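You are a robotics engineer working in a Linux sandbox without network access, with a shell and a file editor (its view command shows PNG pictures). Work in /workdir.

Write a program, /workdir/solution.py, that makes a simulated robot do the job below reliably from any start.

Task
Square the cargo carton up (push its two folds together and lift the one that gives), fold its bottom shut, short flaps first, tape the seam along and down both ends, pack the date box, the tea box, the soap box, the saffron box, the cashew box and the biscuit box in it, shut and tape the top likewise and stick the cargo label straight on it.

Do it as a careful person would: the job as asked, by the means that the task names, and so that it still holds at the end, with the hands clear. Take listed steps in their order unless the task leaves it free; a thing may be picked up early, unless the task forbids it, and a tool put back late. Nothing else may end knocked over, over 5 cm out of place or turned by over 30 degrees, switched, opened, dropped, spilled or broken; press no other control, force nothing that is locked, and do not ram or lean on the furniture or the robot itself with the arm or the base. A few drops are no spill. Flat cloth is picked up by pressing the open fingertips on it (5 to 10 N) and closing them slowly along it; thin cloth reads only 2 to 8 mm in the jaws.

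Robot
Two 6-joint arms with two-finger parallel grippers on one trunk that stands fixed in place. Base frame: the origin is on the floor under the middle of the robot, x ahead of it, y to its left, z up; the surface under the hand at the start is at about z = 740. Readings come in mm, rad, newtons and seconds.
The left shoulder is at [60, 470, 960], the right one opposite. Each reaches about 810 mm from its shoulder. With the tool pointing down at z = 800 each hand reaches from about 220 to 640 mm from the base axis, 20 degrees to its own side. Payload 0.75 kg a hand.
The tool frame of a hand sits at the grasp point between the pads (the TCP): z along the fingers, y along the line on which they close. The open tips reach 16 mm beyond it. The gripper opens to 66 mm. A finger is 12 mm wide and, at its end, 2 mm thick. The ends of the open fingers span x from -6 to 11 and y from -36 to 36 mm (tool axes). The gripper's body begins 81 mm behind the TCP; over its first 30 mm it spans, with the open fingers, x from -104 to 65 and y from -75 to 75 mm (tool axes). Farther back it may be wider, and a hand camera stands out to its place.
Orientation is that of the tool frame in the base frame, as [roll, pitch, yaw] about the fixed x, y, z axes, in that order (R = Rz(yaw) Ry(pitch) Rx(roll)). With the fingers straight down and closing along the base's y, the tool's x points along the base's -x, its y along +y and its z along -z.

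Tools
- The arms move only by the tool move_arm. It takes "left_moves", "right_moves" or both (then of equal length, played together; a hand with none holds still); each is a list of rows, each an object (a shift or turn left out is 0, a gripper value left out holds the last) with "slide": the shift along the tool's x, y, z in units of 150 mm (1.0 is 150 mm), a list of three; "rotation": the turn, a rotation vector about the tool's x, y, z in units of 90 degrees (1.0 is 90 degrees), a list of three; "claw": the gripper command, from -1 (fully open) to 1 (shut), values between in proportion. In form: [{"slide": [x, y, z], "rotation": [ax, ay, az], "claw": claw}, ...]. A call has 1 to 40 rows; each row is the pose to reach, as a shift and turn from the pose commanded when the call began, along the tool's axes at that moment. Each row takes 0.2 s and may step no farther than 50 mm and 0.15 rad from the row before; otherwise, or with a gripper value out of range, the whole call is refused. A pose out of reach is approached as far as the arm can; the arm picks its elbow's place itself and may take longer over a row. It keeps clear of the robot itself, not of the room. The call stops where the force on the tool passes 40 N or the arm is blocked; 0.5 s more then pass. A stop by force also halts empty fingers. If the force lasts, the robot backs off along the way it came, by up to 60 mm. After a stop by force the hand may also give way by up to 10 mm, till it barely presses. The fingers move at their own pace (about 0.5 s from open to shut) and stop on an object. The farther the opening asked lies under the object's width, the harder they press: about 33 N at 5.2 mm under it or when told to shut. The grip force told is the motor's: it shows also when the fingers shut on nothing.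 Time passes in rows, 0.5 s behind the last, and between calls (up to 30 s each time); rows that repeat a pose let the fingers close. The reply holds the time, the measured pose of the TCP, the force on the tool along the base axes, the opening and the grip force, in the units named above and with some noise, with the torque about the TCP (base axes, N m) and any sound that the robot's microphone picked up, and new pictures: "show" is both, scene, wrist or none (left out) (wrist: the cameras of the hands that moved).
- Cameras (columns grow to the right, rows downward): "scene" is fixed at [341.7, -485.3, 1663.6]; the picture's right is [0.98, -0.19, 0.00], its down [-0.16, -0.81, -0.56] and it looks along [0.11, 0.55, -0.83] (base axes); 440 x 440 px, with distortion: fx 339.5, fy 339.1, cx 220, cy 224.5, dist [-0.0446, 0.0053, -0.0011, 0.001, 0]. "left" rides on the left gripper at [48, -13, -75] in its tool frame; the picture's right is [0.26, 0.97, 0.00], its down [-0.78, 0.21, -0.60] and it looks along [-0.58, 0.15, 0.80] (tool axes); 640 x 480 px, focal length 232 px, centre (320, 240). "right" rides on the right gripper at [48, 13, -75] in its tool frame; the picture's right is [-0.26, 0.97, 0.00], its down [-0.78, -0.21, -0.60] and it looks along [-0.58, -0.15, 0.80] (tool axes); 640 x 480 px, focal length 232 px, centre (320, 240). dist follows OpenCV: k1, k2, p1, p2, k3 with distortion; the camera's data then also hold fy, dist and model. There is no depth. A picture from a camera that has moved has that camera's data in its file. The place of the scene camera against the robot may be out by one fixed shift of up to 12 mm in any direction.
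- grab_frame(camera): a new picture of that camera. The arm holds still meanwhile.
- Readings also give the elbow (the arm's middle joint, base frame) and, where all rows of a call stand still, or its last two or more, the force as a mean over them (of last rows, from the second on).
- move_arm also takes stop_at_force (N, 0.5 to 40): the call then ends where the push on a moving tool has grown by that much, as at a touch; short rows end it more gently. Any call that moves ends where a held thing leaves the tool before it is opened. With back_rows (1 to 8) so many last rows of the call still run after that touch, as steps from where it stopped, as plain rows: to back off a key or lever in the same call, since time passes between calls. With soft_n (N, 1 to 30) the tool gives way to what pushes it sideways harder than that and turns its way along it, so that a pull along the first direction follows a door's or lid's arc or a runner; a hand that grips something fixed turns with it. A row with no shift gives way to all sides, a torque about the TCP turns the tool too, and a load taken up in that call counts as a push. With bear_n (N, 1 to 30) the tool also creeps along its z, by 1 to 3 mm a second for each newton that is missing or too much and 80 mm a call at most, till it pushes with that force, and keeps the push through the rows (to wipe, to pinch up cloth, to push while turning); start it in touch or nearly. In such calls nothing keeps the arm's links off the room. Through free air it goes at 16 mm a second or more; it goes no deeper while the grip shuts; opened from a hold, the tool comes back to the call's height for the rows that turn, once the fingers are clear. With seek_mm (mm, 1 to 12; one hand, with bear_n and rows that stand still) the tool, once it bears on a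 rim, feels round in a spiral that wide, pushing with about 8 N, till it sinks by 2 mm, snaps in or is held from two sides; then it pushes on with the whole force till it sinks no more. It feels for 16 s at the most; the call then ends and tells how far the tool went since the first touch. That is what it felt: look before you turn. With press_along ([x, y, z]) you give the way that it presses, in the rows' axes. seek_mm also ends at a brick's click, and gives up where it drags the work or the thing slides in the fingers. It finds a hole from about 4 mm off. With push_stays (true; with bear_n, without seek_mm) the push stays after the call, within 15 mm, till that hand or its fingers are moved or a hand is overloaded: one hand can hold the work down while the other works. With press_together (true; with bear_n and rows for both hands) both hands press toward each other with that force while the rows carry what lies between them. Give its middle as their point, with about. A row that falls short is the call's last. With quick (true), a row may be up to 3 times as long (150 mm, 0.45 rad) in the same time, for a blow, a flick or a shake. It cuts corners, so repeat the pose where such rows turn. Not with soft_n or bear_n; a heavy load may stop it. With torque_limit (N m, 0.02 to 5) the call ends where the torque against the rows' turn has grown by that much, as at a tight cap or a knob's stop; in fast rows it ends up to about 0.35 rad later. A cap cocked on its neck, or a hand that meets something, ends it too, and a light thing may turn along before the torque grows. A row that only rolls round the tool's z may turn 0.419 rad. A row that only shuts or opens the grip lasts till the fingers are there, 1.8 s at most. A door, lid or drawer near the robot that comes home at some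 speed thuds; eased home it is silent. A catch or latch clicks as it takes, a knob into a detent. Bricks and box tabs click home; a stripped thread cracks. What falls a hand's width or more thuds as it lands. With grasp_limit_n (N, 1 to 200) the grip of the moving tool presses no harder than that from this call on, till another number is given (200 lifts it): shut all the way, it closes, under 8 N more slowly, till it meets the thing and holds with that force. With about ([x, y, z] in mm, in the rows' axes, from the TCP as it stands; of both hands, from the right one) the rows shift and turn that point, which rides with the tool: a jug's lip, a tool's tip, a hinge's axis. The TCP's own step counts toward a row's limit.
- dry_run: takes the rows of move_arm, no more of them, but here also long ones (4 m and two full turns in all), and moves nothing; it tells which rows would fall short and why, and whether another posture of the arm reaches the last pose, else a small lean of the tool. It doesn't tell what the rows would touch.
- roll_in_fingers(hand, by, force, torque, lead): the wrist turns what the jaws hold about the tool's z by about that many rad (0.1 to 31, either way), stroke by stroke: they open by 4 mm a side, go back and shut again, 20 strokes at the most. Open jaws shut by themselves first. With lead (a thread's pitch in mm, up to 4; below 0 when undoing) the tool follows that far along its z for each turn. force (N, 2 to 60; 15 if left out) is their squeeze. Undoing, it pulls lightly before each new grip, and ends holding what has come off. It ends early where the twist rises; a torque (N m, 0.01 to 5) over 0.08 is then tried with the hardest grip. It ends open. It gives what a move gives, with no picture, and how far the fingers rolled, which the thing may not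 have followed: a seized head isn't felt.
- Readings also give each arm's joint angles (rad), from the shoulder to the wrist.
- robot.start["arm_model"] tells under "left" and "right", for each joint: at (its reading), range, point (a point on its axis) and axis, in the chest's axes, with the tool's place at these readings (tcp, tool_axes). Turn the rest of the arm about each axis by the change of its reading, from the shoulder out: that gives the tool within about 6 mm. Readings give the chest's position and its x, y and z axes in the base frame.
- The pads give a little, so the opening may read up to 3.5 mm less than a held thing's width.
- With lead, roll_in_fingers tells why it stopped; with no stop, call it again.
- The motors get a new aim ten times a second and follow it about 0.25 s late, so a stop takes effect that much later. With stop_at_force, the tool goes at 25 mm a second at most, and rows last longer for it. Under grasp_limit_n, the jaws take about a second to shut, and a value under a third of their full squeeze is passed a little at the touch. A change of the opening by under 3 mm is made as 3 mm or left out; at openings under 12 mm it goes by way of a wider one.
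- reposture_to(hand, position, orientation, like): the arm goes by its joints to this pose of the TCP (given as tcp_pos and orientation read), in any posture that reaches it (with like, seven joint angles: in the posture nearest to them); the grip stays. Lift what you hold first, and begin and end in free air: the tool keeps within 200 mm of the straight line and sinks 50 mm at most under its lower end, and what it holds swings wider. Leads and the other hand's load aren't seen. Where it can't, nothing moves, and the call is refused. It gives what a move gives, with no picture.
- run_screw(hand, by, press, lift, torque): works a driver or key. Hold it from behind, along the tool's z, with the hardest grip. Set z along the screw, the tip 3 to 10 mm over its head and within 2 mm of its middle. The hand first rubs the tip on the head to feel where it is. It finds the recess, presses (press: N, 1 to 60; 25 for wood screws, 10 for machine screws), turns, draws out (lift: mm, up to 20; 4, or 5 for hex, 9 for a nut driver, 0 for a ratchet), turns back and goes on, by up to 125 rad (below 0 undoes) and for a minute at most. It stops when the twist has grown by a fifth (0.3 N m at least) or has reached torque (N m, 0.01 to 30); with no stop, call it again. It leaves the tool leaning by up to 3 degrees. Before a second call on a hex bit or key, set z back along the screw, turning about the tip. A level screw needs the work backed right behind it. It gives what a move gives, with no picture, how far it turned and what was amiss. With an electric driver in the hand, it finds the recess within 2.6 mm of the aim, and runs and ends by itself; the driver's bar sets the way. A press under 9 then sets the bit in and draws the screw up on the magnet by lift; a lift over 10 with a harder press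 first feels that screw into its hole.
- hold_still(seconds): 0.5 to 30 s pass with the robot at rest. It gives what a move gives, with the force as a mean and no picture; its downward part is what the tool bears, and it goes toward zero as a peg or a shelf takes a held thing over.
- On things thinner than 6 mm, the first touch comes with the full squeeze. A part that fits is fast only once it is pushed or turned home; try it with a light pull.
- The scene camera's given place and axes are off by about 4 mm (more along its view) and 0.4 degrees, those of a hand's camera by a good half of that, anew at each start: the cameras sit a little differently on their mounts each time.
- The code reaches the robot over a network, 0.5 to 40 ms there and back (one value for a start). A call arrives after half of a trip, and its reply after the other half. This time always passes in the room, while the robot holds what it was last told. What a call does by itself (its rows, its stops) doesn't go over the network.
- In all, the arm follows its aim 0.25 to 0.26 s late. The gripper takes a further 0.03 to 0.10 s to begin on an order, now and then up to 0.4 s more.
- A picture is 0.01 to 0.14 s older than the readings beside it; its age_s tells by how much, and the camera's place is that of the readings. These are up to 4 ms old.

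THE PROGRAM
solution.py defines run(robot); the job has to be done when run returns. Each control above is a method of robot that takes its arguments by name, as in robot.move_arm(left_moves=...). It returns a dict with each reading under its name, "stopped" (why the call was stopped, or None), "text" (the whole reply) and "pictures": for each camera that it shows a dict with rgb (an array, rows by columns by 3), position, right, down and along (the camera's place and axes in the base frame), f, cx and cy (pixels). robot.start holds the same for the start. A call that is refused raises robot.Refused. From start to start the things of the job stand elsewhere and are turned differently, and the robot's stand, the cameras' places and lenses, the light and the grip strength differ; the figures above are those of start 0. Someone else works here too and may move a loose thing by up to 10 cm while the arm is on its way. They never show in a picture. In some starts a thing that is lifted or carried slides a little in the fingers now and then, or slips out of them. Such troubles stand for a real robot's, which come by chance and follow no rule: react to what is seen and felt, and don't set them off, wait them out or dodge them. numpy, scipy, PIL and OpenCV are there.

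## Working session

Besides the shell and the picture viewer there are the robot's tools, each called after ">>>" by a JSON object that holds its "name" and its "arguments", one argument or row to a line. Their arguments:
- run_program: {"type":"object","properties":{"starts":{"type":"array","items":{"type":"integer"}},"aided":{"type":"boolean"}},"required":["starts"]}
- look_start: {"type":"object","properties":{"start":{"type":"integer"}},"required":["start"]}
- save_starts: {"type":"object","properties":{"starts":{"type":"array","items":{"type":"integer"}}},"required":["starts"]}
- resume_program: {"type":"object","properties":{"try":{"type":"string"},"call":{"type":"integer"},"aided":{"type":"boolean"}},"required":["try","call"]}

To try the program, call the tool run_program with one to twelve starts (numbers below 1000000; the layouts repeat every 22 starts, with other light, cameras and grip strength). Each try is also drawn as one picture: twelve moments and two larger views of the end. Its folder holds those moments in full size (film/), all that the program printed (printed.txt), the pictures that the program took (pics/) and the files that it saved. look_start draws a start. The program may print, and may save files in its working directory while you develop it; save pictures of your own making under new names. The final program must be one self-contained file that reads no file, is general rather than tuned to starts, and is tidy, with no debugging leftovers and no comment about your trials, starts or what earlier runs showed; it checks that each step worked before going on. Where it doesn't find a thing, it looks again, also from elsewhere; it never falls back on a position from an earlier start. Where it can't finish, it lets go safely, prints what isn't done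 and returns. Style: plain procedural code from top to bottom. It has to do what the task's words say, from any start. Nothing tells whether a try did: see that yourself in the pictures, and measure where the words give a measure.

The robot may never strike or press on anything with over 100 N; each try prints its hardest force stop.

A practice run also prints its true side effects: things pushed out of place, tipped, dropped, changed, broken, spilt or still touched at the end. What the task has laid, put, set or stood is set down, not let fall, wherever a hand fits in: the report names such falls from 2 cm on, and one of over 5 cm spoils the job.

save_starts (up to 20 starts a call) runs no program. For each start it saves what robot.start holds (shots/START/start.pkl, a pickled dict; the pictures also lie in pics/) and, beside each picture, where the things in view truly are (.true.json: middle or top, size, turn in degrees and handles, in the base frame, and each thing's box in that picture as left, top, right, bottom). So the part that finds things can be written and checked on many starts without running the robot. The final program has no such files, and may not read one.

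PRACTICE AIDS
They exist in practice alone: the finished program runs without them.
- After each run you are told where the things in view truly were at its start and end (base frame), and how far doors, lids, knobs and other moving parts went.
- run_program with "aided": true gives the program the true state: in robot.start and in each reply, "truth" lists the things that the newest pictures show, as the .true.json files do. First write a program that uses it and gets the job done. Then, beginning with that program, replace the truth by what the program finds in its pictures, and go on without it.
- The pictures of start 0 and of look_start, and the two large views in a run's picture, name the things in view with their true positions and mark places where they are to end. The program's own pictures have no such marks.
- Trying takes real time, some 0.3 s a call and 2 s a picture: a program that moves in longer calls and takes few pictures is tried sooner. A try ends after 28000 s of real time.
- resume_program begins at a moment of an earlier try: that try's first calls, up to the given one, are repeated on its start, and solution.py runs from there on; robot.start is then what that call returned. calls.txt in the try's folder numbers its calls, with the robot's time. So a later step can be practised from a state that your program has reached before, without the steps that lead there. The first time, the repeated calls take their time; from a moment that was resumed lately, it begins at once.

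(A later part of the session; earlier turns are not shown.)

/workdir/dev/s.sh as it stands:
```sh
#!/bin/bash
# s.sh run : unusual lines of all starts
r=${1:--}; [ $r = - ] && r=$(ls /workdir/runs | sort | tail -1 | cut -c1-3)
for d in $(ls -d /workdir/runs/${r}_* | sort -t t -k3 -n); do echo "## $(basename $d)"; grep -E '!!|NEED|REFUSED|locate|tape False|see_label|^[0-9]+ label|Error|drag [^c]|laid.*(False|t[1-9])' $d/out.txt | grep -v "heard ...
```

```bash
cd /workdir; dev/s.sh 100 130; grep -E 'drag|locate|!!|NEED' runs/100_start128/out.txt | cut -c1-170 | tail -70
```

```text
## 100_start121
147 locate gun [ 615.3 -338.2   68. ] off 1 err [ 2.3  2.1 -0. ] calls 2
195 locate gun [ 615.2 -343.6   68.4] off 5 err [ 2.   2.5 -0.6] calls 2
271 !! pack/take_box:1786 stopped in row 6 (left hand): LEFT 
276 locate soap [413.4 319.1  90.6] off 7 err [0.7 1.2 0.6] calls 0
281 !! pack/take_box:1786 stopped in row 6 (left hand): LEFT 
286 locate soap [410.5 316.7  83. ] off 9 err [1.8 1.7 1. ] calls 0
353 locate biscuit [508.7 611.7 172. ] off inf err [-1.   2.7  1. ] calls 2
372 laid biscuit True [ 0  2  0 15] [-54. -39. -52.] y2 t90
429 locate gun [ 615.2 -344.    68.4] off 0 err [ 1.9  2.1 -0.6] calls 2
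435 !! tape_seam/take_gun:1531 stopped in row 6 (right hand): LEFT 
443 locate gun [ 621.  -364.5   69.1] off 21 err [1.4 2.4 0.1] calls 2
448 locate gun [ 621.4 -364.5   69.2] off 0 err [1.9 2.3 0.2] calls 2
494 locate gun [ 613.1 -345.2   68. ] off 7 err [2.2 2.  0. ] calls 0
513 see_label [-1.6 -0.1  0.1] 0.94 cargo label [380.0, -76.0, 902.0] y57 t51 (0 ago)
534 label [ 3. 48.  0.] y-0.1 0 [844.0, 845.0] 0.95
## 100_start123
121 !! shut_flaps/trap_short_flaps:1373 stopped in row 13 (left hand): LEFT 
123 !! shut_flaps/fold_second_long_flap:1380 stopped in row 4 (left hand): LEFT 
131 !! shut_flaps/fold_second_long_flap:1392 stopped in row 7 (left hand): LEFT 
132 !! shut_flaps/fold_second_long_flap:1392 stopped in row 4 (left hand): LEFT 
151 locate gun [ 619.5 -330.3   80. ] off 1 err [2.7 4.8 0. ] calls 2
462 see_label [-3.8 -0.5 -0.1] 0.95 cargo label [381.0, -74.0, 902.0] y55 t51 (0 ago)
483 label [ 4. 41.  0.] y0.9 0 [844.0, 845.0] 0.95
## 100_start124
122 !! shut_flaps/trap_short_flaps:1373 stopped in row 13 (left hand): LEFT 
191 locate gun [ 533.1 -293.    75. ] off 9 err [-4.4  2.1 -1. ] calls 0
436 locate gun [ 534.3 -291.    73.9] off 8 err [-4.6  2.3 -1.1] calls 0
455 see_label [-4.1 -0.8 -0.3] 0.95 cargo label [384.0, -76.0, 902.0] y56 t51 (0 ago)
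476 label [-4. 41.  0.] y0.4 0 [845.0, 846.0] 0.95
## 100_start125
51 locate gun [ 525.8 -332.    80.8] off inf err [6.9 5.5 0.8] calls 0
52 locate biscuit [258.8 548.1 103.4] off inf err [-5.1  5.2  0.4] calls 0
149 locate gun [ 524.9 -332.9   80.6] off 1 err [5.6 4.5 0.6] calls 2
197 locate gun [ 523.1 -335.2   81.7] off 3 err [6.1 4.4 0.7] calls 2
325 locate biscuit [257.2 548.3 104.1] off 2 err [-6.7  5.4  1.1] calls 0
454 !! label_carton/take_label:1891 None right hand OOR: row 6 (row 6: the arm would meet the robot's body; short by 6.0 mm and 0.
460 see_label [0.4 0.1 0.7] 0.95 cargo label [377.0, -88.0, 900.0] y57 t51 (0 ago)
483 label [ 1. 45.  0.] y-1.7 0 [844.0, 845.0] 0.95
## 100_start127
51 locate gun [ 630.7 -331.9   79.9] off inf err [ 7.7  4.4 -0.1] calls 0
144 locate gun [ 624.  -333.9   80.5] off 7 err [2.4 2.4 0.5] calls 0
261 locate soap [412.9 323.2   4.9] off 1 err [ 1.8  1.1 -0.1] calls 2
300 locate cashew [504.9 420.9 122.4] off 8 err [-1.2 -3.2  0.4] calls 0
319 locate biscuit [654.1 336.3  73.4] off 13 err [-5.  -4.8  0.4] calls 0
438 locate gun [ 625.8 -341.8   81.8] off 8 err [ 1.9  2.7 -0.2] calls 0
457 see_label [ 2.7  2.9 -0.2] 0.94 cargo label [379.0, -85.0, 902.0] y57 t51 (0 ago)
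478 label [ 0. 39.  0.] y-0.3 0 [844.0, 845.0] 0.89
## 100_start128
72 locate cashew [615.  307.2  98. ] off inf err [ 1.3  4.1 -1. ] calls 20
183 locate gun [ 508.9 -356.1   87.9] off 3 err [-4.   4.9 -0.1] calls 2
338 locate cashew [614.1 313.7  97.8] off 7 err [ 0.4 10.6 -1.2] calls 0
494 tape False [0.12, 0.0, 0.0, 0.13, 0.38, 0.0, 0.0, 0.0, 0.0]
561 tape False [0.29, 0.0, 0.0, 0.29, 0.42, 0.0, 0.0, 0.0, 0.0]
572 !! tape_seam/lay_tape/travel:481 stopped in row 24 (right hand): LEFT 
572 NEED tape_seam/lay_tape/need:2052 the tape gun slipped
579 locate gun [ 528.6 -565.9 -130.3] off inf err [-46.4  26.5  -1.3] calls 0
588 drag gun [ 528.6 -565.9 -130.3] [ 448.6 -485.9 -130.3]
600 locate gun [ 527.7 -564.8 -131.2] off 2 err [-45.6  26.6  -2.2] calls 9
616 locate gun [ 460.1 -488.4 -140.3] off 15 err [-38.2  33.7  -2.3] calls 9
616 drag gun [ 460.1 -488.4 -140.3] [ 460.1 -488.4 -104.3]
619 locate gun [ 460.3 -484.5 -140.6] off 4 err [-37.6  37.2  -2.6] calls 0
625 locate gun [ 467.6 -488.4  -99.9] off 9 err [-56.7   5.2  -0.9] calls 0
625 drag gun [ 467.6 -488.4  -99.9] [ 447.6 -488.4  -99.9]
628 locate gun [ 466.1 -488.4 -101. ] off 2 err [-55.8   5.3  -2. ] calls 0
634 locate gun [ 453.6 -488.3 -101.6] off 6 err [-50.9   3.4  -3.6] calls 0
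634 drag gun [ 453.6 -488.3 -101.6] [ 493.6 -488.3 -101.6]
637 locate gun [ 453.6 -488.8 -101.6] off 1 err [-50.8   2.9  -3.6] calls 0
643 locate gun [ 494.9 -489.4 -100.5] off 2 err [-51.1   1.2  -3.5] calls 0
643 drag gun [ 494.9 -489.4 -100.5] [ 534.9 -489.4 -100.5]
646 locate gun [ 495.1 -489.4 -100.6] off 0 err [-50.5   1.3  -3.6] calls 0
652 locate gun [ 535.  -489.2  -99.5] off 1 err [-51.1   0.4  -3.5] calls 0
652 drag gun [ 535.  -489.2  -99.5] [ 535.  -489.2  -78.5]
655 locate gun [ 534.5 -473.9 -103.4] off 16 err [-42.9  15.7  -7.4] calls 0
655 drag gun [ 534.5 -473.9 -103.4] [ 474.5 -493.9 -103.4]
667 locate gun [ 535.1 -488.4  -99.4] off 15 err [-51.2   1.2  -3.4] calls 9
667 drag gun [ 535.1 -488.4  -99.4] [ 535.1 -488.4  -78.4]
670 locate gun [ 533.9 -471.9 -102.8] off 17 err [-44.9  17.8  -6.8] calls 0
670 drag gun [ 533.9 -471.9 -102.8] [ 573.9 -491.9 -102.8]
691 locate gun [ 535.9 -491.1 -100.1] off 19 err [-49.   -1.5  -4.1] calls 18
691 drag gun [ 535.9 -491.1 -100.1] [ 535.9 -491.1  -79.1]
694 locate gun [ 534.3 -473.5 -103.1] off 18 err [-43.9  16.2  -7.1] calls 0
694 drag gun [ 534.3 -473.5 -103.1] [ 574.3 -493.5 -103.1]
697 locate gun [ 535.  -488.   -99.6] off 15 err [-51.    1.6  -3.6] calls 0
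697 drag gun [ 535.  -488.   -99.6] [ 535.  -488.   -78.6]
700 locate gun [ 534.5 -473.3 -103.1] off 15 err [-43.5  16.3  -7.1] calls 0
700 drag gun [ 534.5 -473.3 -103.1] [ 574.5 -493.3 -103.1]
721 locate gun [ 535.4 -490.4  -99.5] off 18 err [-50.7  -0.9  -3.5] calls 18
721 drag gun [ 535.4 -490.4  -99.5] [ 535.4 -490.4  -78.5]
724 locate gun [ 534.1 -472.5 -103.1] off 18 err [-44.   17.2  -7.1] calls 0
724 drag gun [ 534.1 -472.5 -103.1] [ 574.1 -492.5 -103.1]
725 !! drag/come_over/travel:481 None right hand OOR: row 8 (row 8: the arm can't take that pose from this posture; short by 10.0 
746 locate gun [ 534.7 -490.2 -101.1] off 18 err [-47.9  -0.6  -5.1] calls 18
746 drag gun [ 534.7 -490.2 -101.1] [ 534.7 -490.2  -80.1]
749 locate gun [ 534.3 -474.4 -103. ] off 16 err [-44.   15.2  -7. ] calls 0
749 drag gun [ 534.3 -474.4 -103. ] [ 574.3 -494.4 -103. ]
770 locate gun [ 535.3 -490.8 -100.7] off 17 err [-48.2  -1.2  -4.7] calls 18
770 drag gun [ 535.3 -490.8 -100.7] [ 535.3 -490.8  -79.7]
773 locate gun [ 534.  -472.  -102.7] off 19 err [-44.9  17.6  -6.7] calls 0
773 drag gun [ 534.  -472.  -102.7] [ 574.  -492.  -102.7]
794 locate gun [ 534.8 -490.6  -99.5] off 19 err [-51.3  -1.1  -3.5] calls 18
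794 drag gun [ 534.8 -490.6  -99.5] [ 534.8 -490.6  -78.5]
797 locate gun [ 534.3 -470.8 -103.1] off 20 err [-43.8  18.8  -7.1] calls 0
797 NEED tape_seam/take_gun/need:2052 the tape gun cannot be picked up
## 100_start129
51 locate gun [ 642.3 -405.5   81. ] off inf err [9.7 5.5 1. ] calls 0
143 drag gun [ 642.3 -405.5   81. ] [ 622.3 -405.5   81. ]
146 locate gun [ 639.5 -405.7   80.6] off 3 err [6.  5.2 0.6] calls 0
152 locate gun [ 619.  -405.1   80.5] off 3 err [6.3 4.8 0.5] calls 0
155 locate gun [ 618.1 -405.8   81.2] off 1 err [6.9 4.2 1.2] calls 0
200 locate gun [ 580.1 -411.7   81. ] off 6 err [6.5 4.3 1. ] calls 0
402 locate gun [ 580.  -411.8   81.1] off 0 err [6.6 4.2 1.1] calls 0
447 locate gun [ 580.7 -410.1   83. ] off 5 err [6.6 4.2 1. ] calls 0
457 !! take_label/come_over/travel:481 None right hand OOR: row 21 (row 21: the arm can't take that pose from this posture; short 
468 see_label [-2.7  0.2 -0.2] 0.95 cargo label [379.0, -82.0, 904.0] y56 t51 (0 ago)
490 label [ 6. 42.  0.] y-0.1 0 [844.0, 845.0] 0.95
490 drag gun [ 580.7 -410.1   83. ] [ 639.5 -405.7   83. ]
493 locate gun [ 581.9 -410.2   82.9] off 1 err [7.4 4.  0.9] calls 0
499 locate gun [ 637.4 -405.4   85.8] off 4 err [ 5.4  5.5 -0.2] calls 0
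## 100_start133
185 !! tape_seam/put_gun_down:1551 stopped in row 5 (right hand): LEFT 
189 locate gun [ 639.6 -343.5   68. ] off 20 err [-2.  1. -0.] calls 0
455 see_label [-2.7 -0.3 -0.5] 0.94 cargo label [384.0, -78.0, 905.0] y57 t51 (0 ago)
476 label [-0. 43.  0.] y1.1 0 [844.0, 845.0] 0.95
## 100_start134
51 locate gun [ 645.  -344.5   65.3] off inf err [7.1 3.6 0.3] calls 0
51 locate label [ 288.9 -279.8  -29.1] off inf err [-12.7   5.9  -0.1] calls 0
149 locate gun [ 641.7 -346.4   65.5] off 4 err [4.3 1.7 0.5] calls 2
453 locate label [ 302.3 -287.6  -28.8] off 15 err [ 0.7 -1.9  0.2] calls 0
464 see_label [0.1 0.5 0.3] 0.95 cargo label [383.0, -78.0, 905.0] y57 t51 (0 ago)
487 label [ 2. 38.  0.] y-0.2 0 [844.0, 845.0] 0.95
## 100_start135
70 locate tea [235.3 526.7  -4.3] off inf err [-0.5  0.8  1.7] calls 18
164 locate gun [ 518.3 -333.4   79.9] off 1 err [ 1.6  4.  -0.1] calls 2
213 locate gun [ 517.2 -336.9   80.7] off 4 err [ 1.4  3.6 -0.3] calls 2
231 tape False [0.8, 0.91, 0.91, 0.91, 0.91, 0.0, 0.79, 0.91, 0.91, 0.91, 0.91, 0.0, 0.01]
236 locate gun [ 517.3 -336.5   80.8] off 0 err [ 1.6  4.  -0.2] calls 2
284 locate gun [ 515.1 -337.1   80.1] off 5 err [1.8 4.3 0.1] calls 2
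379 !! pack/take_box:1786 stopped in row 5 (left hand): LEFT 
384 locate saffron [342.3 538.7  26.4] off 12 err [-1.4  1.8  0.4] calls 0
551 !! label_carton/take_label:1891 None right hand OOR: row 5 (row 5: the arm would meet the robot's body; short by 6.0 mm and 0.
557 see_label [-0.2 -3.5  0.5] 0.95 cargo label [383.0, -81.0, 899.0] y59 t51 (0 ago)
578 label [ 2. 41.  0.] y2.2 0 [844.0, 845.0] 0.95
## 100_start136
51 locate gun [ 567.7 -334.3   80.7] off inf err [2.5 7.2 0.7] calls 0
146 locate gun [ 566.5 -341.8   81. ] off 8 err [ 2.  -0.4  1. ] calls 0
219 !! look_inside/look_inside/travel:481 None left hand OOR: row 9 (row 9: joint 6 at its end (1 is at the shoulder); short by 11
457 see_label [1.5 4.5 0.1] 0.94 cargo label [375.0, -73.0, 900.0] y58 t51 (0 ago)
479 label [ 3. 41.  0.] y-1.6 0 [844.0, 845.0] 0.95
## 100_start137
51 locate gun [ 717.1 -306.8   82.5] off inf err [10.9  9.5  0.5] calls 0
51 locate label [ 423.3 -317.5   25.9] off inf err [ 7.1 -1.8  0.9] calls 0
140 drag gun [ 717.1 -306.8   82.5] [ 697.1 -306.8   82.5]
143 locate gun [ 713.1 -311.1   83. ] off 6 err [7.9 5.4 1. ] calls 0
149 locate gun [ 699.4 -312.1   72.1] off 12 err [7.8 4.6 1.1] calls 0
149 drag gun [ 699.4 -312.1   72.1] [ 679.4 -312.1   72.1]
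152 locate gun [ 701.2 -312.1   71.3] off 2 err [8.  4.7 0.3] calls 0
158 locate gun [ 681.9 -311.5   71.3] off 3 err [8.7 6.3 0.3] calls 0
158 drag gun [ 681.9 -311.5   71.3] [ 681.9 -311.5   50.3]
161 locate gun [ 679.4 -310.6   72.1] off 3 err [8.  7.1 1.1] calls 0
167 locate gun [ 677.7 -311.5   52.5] off 5 err [8.4 2.9 1.5] calls 0
170 locate gun [ 679.9 -312.    52.4] off 2 err [10.4  2.6  1.4] calls 0
214 locate gun [ 593.9 -312.6   83.2] off 2 err [8.1 2.8 1.2] calls 0
247 locate date [369.1 387.8  -0.6] off 1 err [-7.  -0.5  0.4] calls 0
266 locate tea [382.6 495.7 119.3] off 2 err [-7.5  0.4  0.3] calls 0
304 locate saffron [516.2 489.   95.8] off 5 err [-9.   1.7  0.8] calls 0
342 locate biscuit [657.6 467.2  51.4] off 4 err [-7.5  5.9 -0.6] calls 0
415 locate gun [ 593.4 -312.7   83.4] off 1 err [8.  2.8 1.4] calls 0
459 locate gun [ 595.9 -314.1   82.9] off 4 err [7.4 3.3 0.9] calls 0
478 see_label [ 0.  -0.9  0.1] 0.95 cargo label [375.0, -86.0, 902.0] y56 t51 (0 ago)
499 label [ 3. 40.  0.] y-0.3 0 [844.0, 845.0] 0.95
499 drag gun [ 595.9 -314.1   82.9] [ 713.1 -311.1   82.9]
502 locate gun [ 595.  -311.2   84.1] off 3 err [9.4 6.5 2.1] calls 0
508 locate gun [ 712.9 -313.1   82.1] off 2 err [6.8 4.1 0.1] calls 0
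72 locate cashew [615.  307.2  98. ] off inf err [ 1.3  4.1 -1. ] calls 20
72 drag carton [377.7  99.1   3.2] [480. 130.   0.]
84 locate carton [478.2 122.9   0. ] off 7 err [ 0.4 -1.2  0. ] calls 0
183 locate gun [ 508.9 -356.1   87.9] off 3 err [-4.   4.9 -0.1] calls 2
218 !! tape_seam/lay_tape:1617 None heard: snap
338 locate cashew [614.1 313.7  97.8] off 7 err [ 0.4 10.6 -1.2] calls 0
466 !! tape_seam/lay_tape:1617 None heard: snap
533 !! tape_seam/lay_tape:1617 None heard: snap
572 !! tape_seam/lay_tape/travel:481 stopped in row 24 (right hand): the held thing left the tool; the commanded pose is now the measured one 
572 NEED tape_seam/lay_tape/need:2052 the tape gun slipped
579 locate gun [ 528.6 -565.9 -130.3] off inf err [-46.4  26.5  -1.3] calls 0
588 drag gun [ 528.6 -565.9 -130.3] [ 448.6 -485.9 -130.3]
600 locate gun [ 527.7 -564.8 -131.2] off 2 err [-45.6  26.6  -2.2] calls 9
616 locate gun [ 460.1 -488.4 -140.3] off 15 err [-38.2  33.7  -2.3] calls 9
616 drag gun [ 460.1 -488.4 -140.3] [ 460.1 -488.4 -104.3]
619 locate gun [ 460.3 -484.5 -140.6] off 4 err [-37.6  37.2  -2.6] calls 0
625 locate gun [ 467.6 -488.4  -99.9] off 9 err [-56.7   5.2  -0.9] calls 0
625 drag gun [ 467.6 -488.4  -99.9] [ 447.6 -488.4  -99.9]
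628 locate gun [ 466.1 -488.4 -101. ] off 2 err [-55.8   5.3  -2. ] calls 0
634 locate gun [ 453.6 -488.3 -101.6] off 6 err [-50.9   3.4  -3.6] calls 0
634 drag gun [ 453.6 -488.3 -101.6] [ 493.6 -488.3 -101.6]
637 locate gun [ 453.6 -488.8 -101.6] off 1 err [-50.8   2.9  -3.6] calls 0
643 locate gun [ 494.9 -489.4 -100.5] off 2 err [-51.1   1.2  -3.5] calls 0
643 drag gun [ 494.9 -489.4 -100.5] [ 534.9 -489.4 -100.5]
646 locate gun [ 495.1 -489.4 -100.6] off 0 err [-50.5   1.3  -3.6] calls 0
652 locate gun [ 535.  -489.2  -99.5] off 1 err [-51.1   0.4  -3.5] calls 0
652 drag gun [ 535.  -489.2  -99.5] [ 535.  -489.2  -78.5]
655 locate gun [ 534.5 -473.9 -103.4] off 16 err [-42.9  15.7  -7.4] calls 0
655 drag gun [ 534.5 -473.9 -103.4] [ 474.5 -493.9 -103.4]
667 locate gun [ 535.1 -488.4  -99.4] off 15 err [-51.2   1.2  -3.4] calls 9
667 drag gun [ 535.1 -488.4  -99.4] [ 535.1 -488.4  -78.4]
670 locate gun [ 533.9 -471.9 -102.8] off 17 err [-44.9  17.8  -6.8] calls 0
670 drag gun [ 533.9 -471.9 -102.8] [ 573.9 -491.9 -102.8]
691 locate gun [ 535.9 -491.1 -100.1] off 19 err [-49.   -1.5  -4.1] calls 18
691 drag gun [ 535.9 -491.1 -100.1] [ 535.9 -491.1  -79.1]
694 locate gun [ 534.3 -473.5 -103.1] off 18 err [-43.9  16.2  -7.1] calls 0
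694 drag gun [ 534.3 -473.5 -103.1] [ 574.3 -493.5 -103.1]
697 locate gun [ 535.  -488.   -99.6] off 15 err [-51.    1.6  -3.6] calls 0
697 drag gun [ 535.  -488.   -99.6] [ 535.  -488.   -78.6]
700 locate gun [ 534.5 -473.3 -103.1] off 15 err [-43.5  16.3  -7.1] calls 0
700 drag gun [ 534.5 -473.3 -103.1] [ 574.5 -493.3 -103.1]
721 locate gun [ 535.4 -490.4  -99.5] off 18 err [-50.7  -0.9  -3.5] calls 18
721 drag gun [ 535.4 -490.4  -99.5] [ 535.4 -490.4  -78.5]
724 locate gun [ 534.1 -472.5 -103.1] off 18 err [-44.   17.2  -7.1] calls 0
724 drag gun [ 534.1 -472.5 -103.1] [ 574.1 -492.5 -103.1]
725 !! drag/come_over/travel:481 None right hand out of reach, approached as far as the arm can: row 8 (row 8: the arm can't take that pose from this posture; short by 10
746 locate gun [ 534.7 -490.2 -101.1] off 18 err [-47.9  -0.6  -5.1] calls 18
746 drag gun [ 534.7 -490.2 -101.1] [ 534.7 -490.2  -80.1]
749 locate gun [ 534.3 -474.4 -103. ] off 16 err [-44.   15.2  -7. ] calls 0
749 drag gun [ 534.3 -474.4 -103. ] [ 574.3 -494.4 -103. ]
770 locate gun [ 535.3 -490.8 -100.7] off 17 err [-48.2  -1.2  -4.7] calls 18
770 drag gun [ 535.3 -490.8 -100.7] [ 535.3 -490.8  -79.7]
773 locate gun [ 534.  -472.  -102.7] off 19 err [-44.9  17.6  -6.7] calls 0
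773 drag gun [ 534.  -472.  -102.7] [ 574.  -492.  -102.7]
794 locate gun [ 534.8 -490.6  -99.5] off 19 err [-51.3  -1.1  -3.5] calls 18
794 drag gun [ 534.8 -490.6  -99.5] [ 534.8 -490.6  -78.5]
797 locate gun [ 534.3 -470.8 -103.1] off 20 err [-43.8  18.8  -7.1] calls 0
797 NEED tape_seam/take_gun/need:2052 the tape gun cannot be picked up
```

```bash
cd /workdir; wc -l src/p?.py; cat src/p6.py
```

```text
  498 src/p1.py
  364 src/p2.py
  207 src/p3.py
  216 src/p4.py
  140 src/p5.py
  245 src/p6.py
  183 src/p7.py
  121 src/p8.py
   36 src/p9.py
 2010 total
# ---------------------------------------------------------------- taping

HANGING = tilted(0, 52, 180).T                             # the gun's axes in the tool, once it hangs in the jaws
ON_SEAM = np.array([[-1.0, 0, 0], [0, 0, 1], [0, 1, 0]])   # its axes in the carton's, with the handle level
GUN_BALLS = [(230, -35, 0, 28), (200, -10, 0, 35), (125, 26, 0, 60), (40, 0, 0, 20), (-50, 0, 0, 20)]
ON_EDGE = 1                                                # its number among the ways that the gun may lie
END, TAIL = 135.5, 52                                      # where the roller's middle is on an end wall; how far down it goes


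def on_handle(x):
    """A point of the lying gun's handle, from the point of the table under its hub."""
    return GUN_LIES[LIE['gun']][0] @ ([x, 0, 0] - HUB) + 27 * UP


def gun_grasp(place, lift=0, back=0):
    return at(beside(place, *on_handle(35) + lift * UP), tilted(place[2], 42, 180), (0, 0, back))


def rolling_over(place):
    """The poses that roll a gun which lies upside down about its hub till it tips, and the one that is clear of it then."""
    turns = [rz(place[2]) @ ry(np.interp(angle, [0, 60], [10, 32])) @ rx(angle) for angle in range(0, 131, 10)]
    poses = [at(beside(place, 0, 0, 64) + axes @ [-87, HUB[1], -6], axes @ HANGING.T) for axes in turns]
    return poses + [moved(poses[-1], -125 * poses[-1][1][:, 2])]


def gun_path(place):
    return [gun_grasp(place, 50, 40), gun_grasp(place)] + (rolling_over(place)[::2] if LIE['gun'] else [gun_grasp(place, 150)])


def gun_grasp_cost(place, margin=0):
    """How badly the gun's place suits the right arm, even if it should lie farther off by margin."""
    place = place + np.r_[margin * unit(place[:2] - SHOULDER['right'][:2]), 0]
    near_edge = max(0, SHOULDER['right'][1] - 30 - place[1])
    return lack_of_room('right', gun_path(place), 44, ('gun', 'table')) + crowding(blocks_of('gun', place), 15, 'gun') + near_edge


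def slide_gun(goal):
    """One stroke towards a place: tip the gun over if it stands on edge, else drag its hub there, else swing its handle round."""
    place = PLACE['gun']
    if LIE['gun'] == ON_EDGE:
        drag('gun', np.r_[beside(place, 0, -85, 0)[:2], place[2]], {'right': (0, 48, 58)}, 0, 0, 65)
    elif norm(goal[:2] - place[:2]) > 18:
        drag('gun', np.r_[goal[:2], place[2]], {'right': (0, 0, 54)}, 10, 56)
    else:
        angle = np.clip(wrap(goal[2] - place[2]), -45, 45)
        side = math.copysign(1, angle)
        drag('gun', place + [0, 0, angle + 6 * side], {'right': on_handle(-35) + [0, 28 * side, 0]}, 0, 0)


def roll_gun_over(place):
    *arc, clear = rolling_over(place)
    carry('right', weight=3.0, lever=HANGING @ [65, -10, 0])
    glide('right', *arc, moved(arc[-1], -6 * UP), step=6)
    carry('right')
    grip('right', 66)
    glide('right', clear, step=6)
    draw_back('right')
    note_place('gun', place)
    locate('gun', 'right', shoot('scene', 'right'))


def see_gun():
    """Measure with the hand's own camera how the gun lies in the jaws. Tells whether it is there."""
    point, axes, _ = pose_of('right')

    def lie(values):
        own = turn(values[:3]) @ HANGING
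        return own @ [-38, 0, 6] + values[3:], own

    def model(values):
        handle, own = lie(values)
        return [(point + axes @ (handle + own @ c), axes @ own @ R, half) for c, R, half in HANDLE + HUB_FACE]

    views = shoot('right')
    guess = GUN.get('values', np.zeros(6)) * [0, 1, 0, 1, 0, 1]
    GUN['values'] = fit(views, model, guess, [1.5, 8, 1.5, 8, 1.5, 8], red_on_rest, (50, 25, 10, 4), 4.0)
    handle, own = lie(GUN['values'])
    GUN.update(roller=handle + own @ ROLLER, axes=own)
    carry('right', [(*(handle + own @ ball[:3]), ball[3]) for ball in GUN_BALLS], 4.0, handle + own @ [100, 10, 0], GUN['roller'])
    return gap_of('right') > 8 and agreement(views, model(GUN['values']), red_on_rest, 4.0) > 0.4


def take_gun():
    """Take the gun by its handle, after sliding or turning it if it lies too far off or the wrong way."""
    for _ in range(20):
        place = goal = PLACE['gun']
        if LIE['gun'] != ON_EDGE and gun_grasp_cost(place) > 6:
            goal = better_place('gun', place, lambda goal: gun_grasp_cost(goal, 15), range(-180, 180, 15))
        if LIE['gun'] == ON_EDGE or norm(goal - place):
            slide_gun(goal)
            continue
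        if not come_over('gun', {'right': gun_path(place)}, 44):
            continue
        place = PLACE['gun']
        glide('right', gun_grasp(place, 22, 20), free=True)
        glide('right', gun_grasp(place, 4), step=8, free=True)
        settle('right')
        grip('right', 0, grasp_limit_n=200)
        if gap_of('right') > 12 and LIE['gun']:
            roll_gun_over(place)
            continue
        if gap_of('right') > 12:
            ARM['right']['taken'] = aim_of('right')
            carry('right', [(0, 0, 0, 1)], 4.0, HANGING @ [65, 10, 0])
            glide('right', gun_grasp(place, 24), step=5)
            glide('right', gun_grasp(place, 150))
            GUN.clear()
            if see_gun():
                del ROOM['gun']
                return
            if gap_of('right') > 8:
                glide('right', gun_grasp(place, 4), step=8)
            carry('right')
        grip('right', 44)
        glide('right', moved(aim_of('right'), 20 * (UP - aim_of('right')[1][:, 2])), gun_grasp(place, 150, 40), free=True)
    need(False, 'the tape gun cannot be picked up')


def put_gun_down():
    """Lay the gun as near to its first place as the arm can take it up again, or find it if it falls. Tells whether it got there."""
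    place = PLACE['gun at first']
    if gun_grasp_cost(place) > 6:
        place = better_place('gun', place, lambda goal: gun_grasp_cost(goal, 10), (0,))
    shift = GUN['roller'] - GUN['axes'] @ (ROLLER - [38, 0, -6])
    down = [at(pose[0], pose[1], shift) for pose in (gun_grasp(place, lift) for lift in (120, 45, 4))]
    held = gap_of('right') > 8 and travel('right', *down) and glide('right', down[1])
    carry('right')
    if held:
        glide('right', down[2], step=5)
        grip('right', 44)
        glide('right', *[moved(down[2], lift * UP - back * down[2][1][:, 2]) for lift, back in ((21, 20), (86, 40))], free=True)
    else:
        grip('right', 44)
        wait(2)
    point, axes, _ = pose_of('right')
    note_place('gun', place if held else np.r_[(point + axes @ HANGING @ (HUB - [38, 0, -6]))[:2], heading(axes @ HANGING)])
    locate('gun', 'right', shoot('scene', 'right'))
    return norm(PLACE['gun'][:2] - place[:2]) < 100


def roller_pose(x, z, slope, along=0, down=0, y=0):
    """The gun with its roller at x, y, z from the middle of the top, pushing along the seam and down."""
    axes = CARTON['axes'] @ ry(-slope) @ ON_SEAM @ GUN['axes'].T
    return at(on_top(x, y, z), axes, GUN['roller'], CARTON['axes'] @ [along, 0, -down])


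def roll(*points, step=6):
    need(glide('right', *[roller_pose(*point) for point in points], step=step), 'the tape gun was held up')
    point, axes, _ = pose_of('right')
    return (point + axes @ GUN['roller'] - on_top(0, 0, 0)) @ CARTON['axes']


def across_seam(z, down=0):
    """The left hand's open fingertips on both long flaps."""
    return at(on_top(88, 0, z), lean(35, 0, 180), (4, 0, 16), -down * UP)


def beside_seam(z, down=0):
    return at(on_top(10, -58, z), lean(15, -32), TIP, -down * UP)


def lay_tape():
    """Roll up the far end, along the seam and down the near end while the left hand holds the carton."""
    whole = [(-165, 25, 78), (-150, -TAIL, 80), (-END, 20, 78), (0, 12, 78), (102, 12, 76), (104, 12, 38), (END, -TAIL, 38), (160, -76, 70)]
    travel('left', across_seam(75), across_seam(0), gap=66)
    need(travel('right', *[roller_pose(*point) for point in whole]) and see_gun(), 'the tape gun slipped')
    see_carton()
    glide('left', across_seam(50), free=True)
    glide('left', across_seam(42), across_seam(34, 14), across_seam(0, 20), across_seam(0, 24), step=6)
    need(missed('left') < 15, 'the long flaps cannot be pressed shut')
    note_carton(upper=(90,) * 4)
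    glide('right', roller_pose(-160, -TAIL + 2, 80), roller_pose(-150, -TAIL, 80), step=8, free=True)
    see_carton()
    x = roll((-END, -TAIL, 80), (-END, -TAIL, 80, 8))[0]
    need(abs(x + 130) < 16, 'the roller does not meet the far end')
    roll((x, -TAIL, 80, 8), (x, -5, 78, 8))
    roll((x, 2, 78, 8), (x, 12, 78, 4), (x + 3, 22, 78), (x + 26, 22, 78), step=4)
    need(see_gun(), 'the tape gun slipped')
    z = roll((x + 27, 14, 78), (x + 27, 14, 78, 0, 9))[2]
    need(abs(z - 13) < 12, 'the roller does not meet the top')
    roll((x + 35, z, 78, 3, 9), (15, z, 80, 3, 9))
    glide('left', across_seam(3), across_seam(20), at(on_top(150, -60, 70), across_seam(0)[1]), step=10, free=True)
    travel('left', moved(beside_seam(60), CARTON['axes'] @ [-20, -72, 0]), beside_seam(0), gap=0)
    need(see_gun(), 'the tape gun slipped')
    z = roll((102, z, 76, 3, 9), (104, z - 2, 38, 2, 8))[2]
    glide('left', beside_seam(30), beside_seam(0), beside_seam(0, 20), step=10)
    roll((114, z + 2, 38, 4, 7), step=3)
    roll((118, z + 2, 38, 4), (140, z, 39, 3), (141, z - 18, 39, 2), step=4)
    x = roll((END, z - 20, 38), (END, z - 20, 38, -9), step=3)[0]
    need(abs(x - 124) < 16, 'the roller does not meet the near end')
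    roll((x, z - 12 - TAIL, 38, -9, 1), step=4)
    roll((x + 2, -TAIL, 48, -5), (x + 14, -60, 54, -2), (x + 20, -68, 58, -2), (x + 22, -74, 62, -2),
         (x + 24, -76, 70, -2), (x + 40, -74, 70))
    roll((175, -20, 75))
    glide('left', beside_seam(2), beside_seam(30), moved(beside_seam(70), CARTON['axes'] @ [10, -72, 0]), step=10, free=True)
    park('left')


def tape_holds():
    """Whether the pictures show tape along the seam and down both ends; as it may glare, it gets a second look from elsewhere."""
    near, far, above = [], [], []
    for y, z in ((70, 110), (10, 180)):
        near += look('left', on_top(250, -y, z), on_top(100, 0, -10))
        far += look('right', on_top(-250, y, z), on_top(-100, 0, -10))
        see_carton()
        park('left')
        above += shoot('scene')
        strips = [(near + far + above, [on_top(x + dx, y, 0) for dx in range(0, 51, 10) for y in (-9, 9)]) for x in (-115, -55, 5, 65)]
        strips += [(views, [on_top(x, y, z) for z in (-12, -22, -32) for y in (-9, 0, 9)]) for views, x in ((near, 123.5), (far, -123.5))]
        if all(any(share_of([view], ('tape',), np.array(points)) > 0.5 for view in views) for views, points in strips):
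            return True
    return False


def tape_seam():
    taped = False
    for _ in range(4):
        take_gun()
        try:
            if not taped:
                lay_tape()
        except RuntimeError as trouble:
            print('Taping is broken off, as %s.' % trouble)
            for hand in HANDS:
                draw_back(hand)
            park('left')
        laid_down = put_gun_down()
        taped = tape_holds()
        if taped and laid_down:
            return
    need(taped, 'the tape is not all along the seam and down both ends')


def return_gun():
    """Slide the gun back to where it lay at first, if it had to be pulled nearer."""
    def off():
        return 100 * LIE['gun'] + max(norm(beside(PLACE['gun'], *spot) - beside(home, *spot)) for spot in ((0, 0, 0), -HUB))

    home = PLACE['gun at first']
    for _ in range(8):
        if off() > 28:
            slide_gun(home)
    need(off() < 42, 'the tape gun is not back in its place')
```

```bash
cd /workdir; cat src/p3.py; sed -n 1,110p src/p4.py
```

```text
# ---------------------------------------------------------------- finding the things

# for each way that a thing may lie: what the pictures show of it, its colours and their least share, its masks and its headings
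THINGS = {name: [(box_blocks(size), (name,), 0.14, on_table, range(0, 180, 10)) for size in ((a, b, c), (a, c, b))]
          for name, (a, b, c) in BOXES.items()}
THINGS['gun'] = [(gun_blocks(HANDLE + HUB_FACE), ('red',), 0.6, red_on_rest, range(0, 360, 10)),
                 (gun_blocks(HANDLE + ROLL + NOSE, 1), ('red', 'brown'), 0.4, gun_on_table, range(0, 360, 10)),
                 (gun_blocks(HANDLE + ROLL + NOSE + PLATE, 2), ('red', 'brown'), 0.14, on_table, range(0, 360, 10))]
THINGS['label'] = [(LABEL, ('white',), 0.3, white_on_rest, range(-60, 61, 10))]
THINGS['leaflet'] = [(LEAFLET, ('white',), 0.14, white_on_table, range(-40, 41, 5))]
THINGS['carton'] = [(flat_blocks(FLAT_SKEW), ('brown',), 0.14, card_on_table, range(-50, 51, 3))]
STANCES = [(81, 3, 128, -67, 40, -98), (72, -4, 130, -58, 29, -105), (28, -10, 143, 85, 27, -39), (-36, -31, 149, 56, 89, 14),
           (31, -15, 147, 88, 26, 90), (-3, 34, 83, 58, 91, 129), (79, 29, 87, -48, 61, 64), (68, 10, 117, -54, 37, 63)]
HAND_DOUBT = [2, 1.5, 1.5, 4, 4, 4, 1.5, 1.5, 1.5, 0.2, 0.2, 0.2]
SCENE_DOUBT = [7, 7, 7, 0.3, 0.3, 0.3]


def beside(place, x, y, z):
    """A point given from a place on the table."""
    return np.array([place[0], place[1], TABLE]) + rz(place[2]) @ [x, y, z]


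def blocks_of(name, place):
    lie = LIE.get(name, 0)
    if name == 'gun':
        return placed(gun_blocks(HANDLE + ROLL[::3] + NOSE, lie), place)
    return placed(THINGS[name][lie][0] + (FEEDER if name == 'label' else []), place)


def note_place(name, place):
    PLACE[name], ROOM[name] = np.array(place[:3], float), blocks_of(name, place)


def note_carton(**news):
    CARTON.update(news)
    ROOM['carton'] = carton_blocks(**CARTON)


def calibrate():
    """Work out the offsets of joints and cameras from views of the flat carton."""
    def offsets(values):
        return {'left': values[3:15], 'right': values[15:27], 'scene': values[27:]}

    flat = blocks, _, _, masks, _ = THINGS['carton'][0]
    for hand in HANDS[::-1]:
        park(hand)
    for _ in range(3):
        views = shoot('scene')
        for hand in HANDS:
            for stance in STANCES:
                play({hand: route(hand, np.array(stance, float), 66)}, {hand: 66}, free=True)
                views += shoot(hand)
            park(hand)
        place = find(views[:1], *flat, find(views[:1], *flat)[1])[1]
        before, after = (find(scene, *flat, place)[1] for scene in (views[:1], shoot('scene')))
        if norm(after - before) > 5:
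            continue
        values = fit(views, lambda v: placed(blocks, v), np.r_[place, np.zeros(30)], [30, 30, 6] + 2 * HAND_DOUBT + SCENE_DOUBT,
                     masks, (60, 40, 25, 10, 4, 3), 12.0, lambda v: [camera(view, offsets(v)) for view in views])
        CAL.update(offsets(values))
        for hand in HANDS:
            resync(hand)
        if all(agreement([view for view in views if view['name'] == name], placed(blocks, values), masks) > 0.75 for name in CAL):
            note_place('carton', values)
            return
    need(False, 'the views of the flat carton do not agree')


def sweep(hand, variant=0):
    """Views of the hand's half of the table."""
    views = []
    for x in (260, 440, 620):
        spot = np.array([x, -MIRROR[hand] * (380, 200, 520)[variant], TABLE])
        views += look(hand, spot + [(320 - x) * 0.6, 0, 340], spot, (0, 1, 0))
    return views


def look_at(hand, name, place):
    """A near view of a thing from above."""
    spot = np.mean([c for c, _, _ in blocks_of(name, place)[:2]], 0)
    towards = (SHOULDER[hand] - spot) * [0.2, 0.2, 0]
    return look(hand, spot + towards + (260 if name == 'gun' else 210) * UP, spot, rz(place[2])[:, 0])


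def recognise(name, views, near):
    """Score, place and lie of a thing in the views."""
    others = [b for other in THINGS if other != name for b in ROOM.get(other, ())]
    best = find(views, *THINGS[name][0], near, others) + (0,)
    for lie in range(1, len(THINGS[name])):
        if best[0] < 0.8:
            score, place = find(views, *THINGS[name][lie], near, others)
            best = max(best, (score - 0.05, place, lie), key=lambda x: x[0])
    return best


def locate(name, hand, views=()):
    """Find a thing in the views, or else in new ones from nearer and from elsewhere. Tells how far it was off."""
    known, lay = PLACE.get(name), LIE.get(name, 0)
    finds = [recognise(name, views, known)]
    for attempt in range(6):
        score, place, LIE[name] = finds[-1]
        if score > 0.6:
            break
        views = sweep(hand, attempt // 2) + shoot('scene') if attempt % 2 else look_at(hand, name, place)
        finds.append(recognise(name, views, known if attempt % 2 else place))
    score, place, LIE[name] = max(finds, key=lambda x: x[0])
    need(score > 0.42, 'the %s is nowhere to be seen' % name)
    if known is not None:
        place[2] = known[2] + wrap(place[2] - known[2], 180 if name in BOXES else 360)
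    note_place(name, place)
    return np.inf if known is None or LIE[name] != lay else norm(place - known)


def come_over(name, paths, gap):
    """Bring the hands to the starts of their paths and look again. Tells whether the thing still lies where it was."""
    for hand, path in paths.items():
        travel(hand, *path, gap=gap)
    hover = aim_of(hand)
    if locate(name, hand, shoot('scene', *paths)) > 13:
        return False
    PLACE.setdefault(name + ' at first', PLACE[name])
    if aim_of(hand) is not hover:
        travel(hand, *path, gap=gap)
    return missed(hand) < 15


def survey():
    for hand in HANDS:
        ARM[hand] = {}
        carry(hand)
        resync(hand)
    ROOM['table'] = [block((700, 0, TABLE - 20), np.eye(3), (500, 900, 20))]
    ROOM['unseen'] = [block((700, 0, TABLE), np.eye(3), (500, 900, 80))]
    ROOM['leaflet'] = [block((900, 0, TABLE), np.eye(3), (240, 340, 270))]
    calibrate()
    views = sweep('left') + sweep('right') + shoot('scene')
    score, place = find(views, *THINGS['leaflet'][0])
    if score > 0.35:
        note_place('leaflet', place)
    for name in ('gun', 'label'):
        locate(name, 'right', views)
    park('right')
    for name in BOXES:
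        locate(name, 'left', views)
    del ROOM['unseen']


def see_carton(lies=False):
    """Bring the carton's place and skew up to date, searching for it if need be. Tells the angles of the upper flaps."""
    old = dict(CARTON)

    def state(values):
        if lies:
            return dict(old, **dict(zip(('middle', 'axes', 'skew'), lying(*values[:4]))))
        return dict(old, middle=np.r_[values[:2], old['middle'][2]], axes=rz(values[2]), skew=values[3], upper=values[4:])

    def model(values):
        return carton_blocks(**state(values))

    braced = max(old['upper'][0], old['upper'][2], *old['lower']) > 75
    if lies:
        guess, doubt = np.r_[PLACE['carton'], old['skew']], [20, 20, 6, 20]
    else:
        guess = np.r_[old['middle'][:2], heading(old['axes']), 0 if braced else old['skew'], old['upper']]
        doubt = [20, 20, 6, 1.5 if braced else 6] + [8 if angle < 80 else 1 for angle in old['upper']]

    def fitted(skew=None):
        start = guess.copy()
        if skew is not None:
            start[3] = skew
            shape = [(c - TABLE * UP, R, half) for c, R, half in model(np.r_[0, 0, 0, start[3:]])]
            start[:3] = search(views, shape, lambda view: colour(view, 'brown') - colour(view, 'table'),
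                               guess[2] + np.arange(-48, 49, 6), guess[:2], (160, 160))
        values = fit(views, model, start, doubt, card_in_room, (20, 10, 5, 3))
        return agreement(views, model(values), card_in_room), values

    views = [without_loads(view) for view in shoot('scene', *HANDS)]
    for attempt in range(3):
        score, values = fitted()
        if score < 0.75:
            skews = (0, 30, 60, FLAT_SKEW) if lies else (guess[3],)
            score, values = max([(score, values)] + [fitted(skew) for skew in skews], key=lambda x: x[0])
        if score > 0.62:
            PLACE['carton'] = values[:3]
            note_carton(**dict(state(values), upper=old['upper']))
            return values[4:]
        for hand in HANDS:
            if attempt < 2 and not len(ARM[hand]['held']) and not norm(aim_of(hand)[2]):
                views += map(without_loads, look(hand, old['middle'] + [-100 * attempt, -220 * MIRROR[hand], 300], old['middle']))
    need(False, 'the carton is not to be seen as it should be')


def lack_of_room(hand, poses, gap, without=(), wanted=12):
    """How badly the poses suit an arm: zero if it follows them at ease and keeps clear of the room."""
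    run = best_run(hand, poses)[1]
    if run is None:
        return 1000.0
    stretch = max(norm(turn_of(pose[1].T @ eased(hand, pose)[1])) for pose in poses)
    return strain(run) + 2 * stretch + sum(max(0, wanted - room_for(hand, q, gap, without + HANDS)) for q in run)


def crowding(blocks, wanted=15, own='carton'):
    """By how much the blocks of a thing come too near to the other things."""
    others = BEAM + [b for name, thing in ROOM.items() if name not in (own, 'table') for b in thing]
    return max(0, wanted - min(distances(points_of(a, (-1, 1), 3), b).min() for a, b in ((blocks, others), (others, blocks))))


# ---------------------------------------------------------------- squaring the carton and standing it up

ON_FLAPS, ON_BOTTOM = TABLE + 136.8, TABLE + 52.5   # the height of the carton's middle
WORK_PLACE, PACK_PLACE = (399, -40, 146), (398, 10, 90)


def drag(name, goal, spots, force, gap=66, rise=0):
    """Slide a thing over the table; spots tells where the fingertips press on it or, with no force, push at it as they rise."""
    start = PLACE[name]

    def press(hand, slant, share, lift=0, push=0):
        way = beside(start, *spots[hand]) - SHOULDER[hand]
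        place = start + (goal - start) * share
        axes = tilted(atan2(way[1], way[0]) + (place[2] - start[2]) / 2 + slant[1], slant[0])
        pull = unit(beside(goal, *spots[hand]) - beside(start, *spots[hand])) * min(share, 0.4)
        return at(beside(place, *spots[hand]) + (lift + rise * share) * UP, axes, TIP, push * (pull - UP))

    def cost(hand, slant):
        poses = [press(hand, slant, 0, 50)] + [press(hand, slant, share) for share in (0, 0.25, 0.5, 0.75, 1)]
        off_pads = 2 * max(0, slant[0] - 35) if name in BOXES else max(0, slant[0] - 52) / 2
        return slant[0] / 50 + off_pads + abs(slant[1]) / 10 + lack_of_room(hand, poses, gap, (name, 'table'))

    choices = [(tilt, swing) for tilt in range(10, 71, 5) for swing in (0, -20, 20)]
    slants = {hand: min(choices, key=lambda slant: cost(hand, slant)) for hand in spots}

    def station(*where):
        return {hand: press(hand, slants[hand], *where) for hand in spots}

    if not come_over(name, {hand: [station(0, 50)[hand], station(0)[hand], station(1)[hand]] for hand in spots}, gap):
        return
    glide_both([station(0, 12)], free=True)
    glide_both([station(0), station(0, 0, force)], step=5)
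    glide_both([station(0.5, 0, force), station(1, 0, force), station(1), station(1, 12)], step=8)
    glide_both([station(1, 70)], step=20, free=True)
    note_place(name, goal)
    locate(name, list(spots)[-1], shoot('scene', *spots))


def better_place(name, near, cost, turns):
    """The place, not far from near and with a clear way from there, at which a thing costs least to take."""
    def total(goal):
        in_the_way = sum(crowding(blocks_of(name, near + (goal - near) * share), 4, name) for share in (0.3, 0.6, 1))
        return cost(goal) + abs(goal[2] - near[2]) / 10 + 2 * in_the_way

    return cheapest([near + [x, y, angle] for x in range(-200, 101, 20) for y in range(-120, 121, 20) for angle in turns], near, total, 25)


def left_fold(place, y, z, push=NO_PUSH, tilt=28):
    """Shut fingertips beside the lying carton's left fold."""
    return at(beside(place, 0, 125 + y, z), tilted(place[2] - 90, tilt, -90), TIP, rz(place[2]) @ push)


def right_fold(place, angle, y=0, z=0, push=NO_PUSH):
    """Shut fingertips in the right fold when its wall has risen by angle."""
    point = beside(place, 0, y - 120 - 170 * cos(angle), z + 1.5 + 170 * sin(angle))
    return at(point, tilted(place[2] + 90, np.interp(angle, [0, 90, 140], [26, 42, 36]), 90), TIP, rz(place[2]) @ push)


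def pinch(middle, axes, skew, back=0):
    """The left hand's hold on the long bottom flap of side 3."""
    return at(middle + axes @ (side_of(skew, 3)[0] + 112 * UP), axes @ frame((-sin(18), 0, -cos(18)), (1, 0, 0)), (2, 0, back))


def in_the_middle(place):
    """Where the open carton gets to when it is pushed sideways to the middle of the table."""
    return np.r_[beside(place, 0, min(0, 10 - place[1]), 0)[:2], place[2]]


def squaring_cost(place):
    middle = in_the_middle(place)
    arc = [right_fold(place, 0, -16), right_fold(place, 45), right_fold(place, 88), right_fold(middle, 88), right_fold(middle, 138)]
    cost = crowding(placed(flat_blocks(FLAT_SKEW), place), 10) + crowding(placed(flat_blocks(-45), middle), 10)
    cost += lack_of_room('left', [left_fold(place, 3, 0), left_fold(place, -15, 52, tilt=50)], 0, ('carton', 'table'))
    cost += lack_of_room('right', arc, 0, ('carton', 'table'))
    return cost + lack_of_room('left', [pinch(*lying(*middle, 0), back) for back in (60, 0)], 36, ('carton',), 16)


def make_room():
    """Slide the flat carton to where both folds can be got at and it can be opened past square."""
    for _ in range(3):
        start = PLACE['carton']
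        places = [start] + [np.array([x, y, a], float) for x in range(420, 541, 20) for y in range(50, 171, 20) for a in (-12, 0, 12)]
        costs = [squaring_cost(place) + norm(place - start) / 40 for place in places]
        goal = places[int(np.argmin(costs))]
        if costs[0] < min(costs) + 3 or norm(goal - start) < 8:
            return
        drag('carton', goal, {'left': (0, 60, 9), 'right': (0, -210, 13)}, 6)


def table_under(hand, pose):
    """Press on the table at a pose and tell by how much the hand's height reads too high there."""
    glide(hand, moved(pose, 8 * UP), step=10, free=True)
    glide(hand, pose, pose[:2] + (-5 * UP,), step=3)
    return pose_of(hand)[0][2] - pose[0][2]


def open_tube(higher):
    """Push the folds together till the right one gives, lift it and fold the carton over past square."""
    place, start = PLACE['carton'], max(2, 90 - CARTON['skew'])
    flat = start < 8
    arc = [right_fold(place, a) for a in np.linspace(start, 88, 5)] + [right_fold(in_the_middle(place), a) for a in (88, 113, 138)]
    travel('left', left_fold(place, 3, 50), left_fold(place, 3, 0), left_fold(in_the_middle(place), 0, 52, tilt=50), gap=0)
    travel('right', right_fold(place, start, -22, 50), *arc, gap=0)
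    see_carton(lies=True)
    if norm(PLACE['carton'] - place) > 8:
        return
    place = PLACE['carton']
    low = table_under('left', left_fold(place, 3, 0))
    high = higher + (table_under('right', right_fold(place, 0, -16, -1.5)) if flat else 0)
    glide('right', right_fold(place, start, -16, high + 4 * flat), step=4)
```

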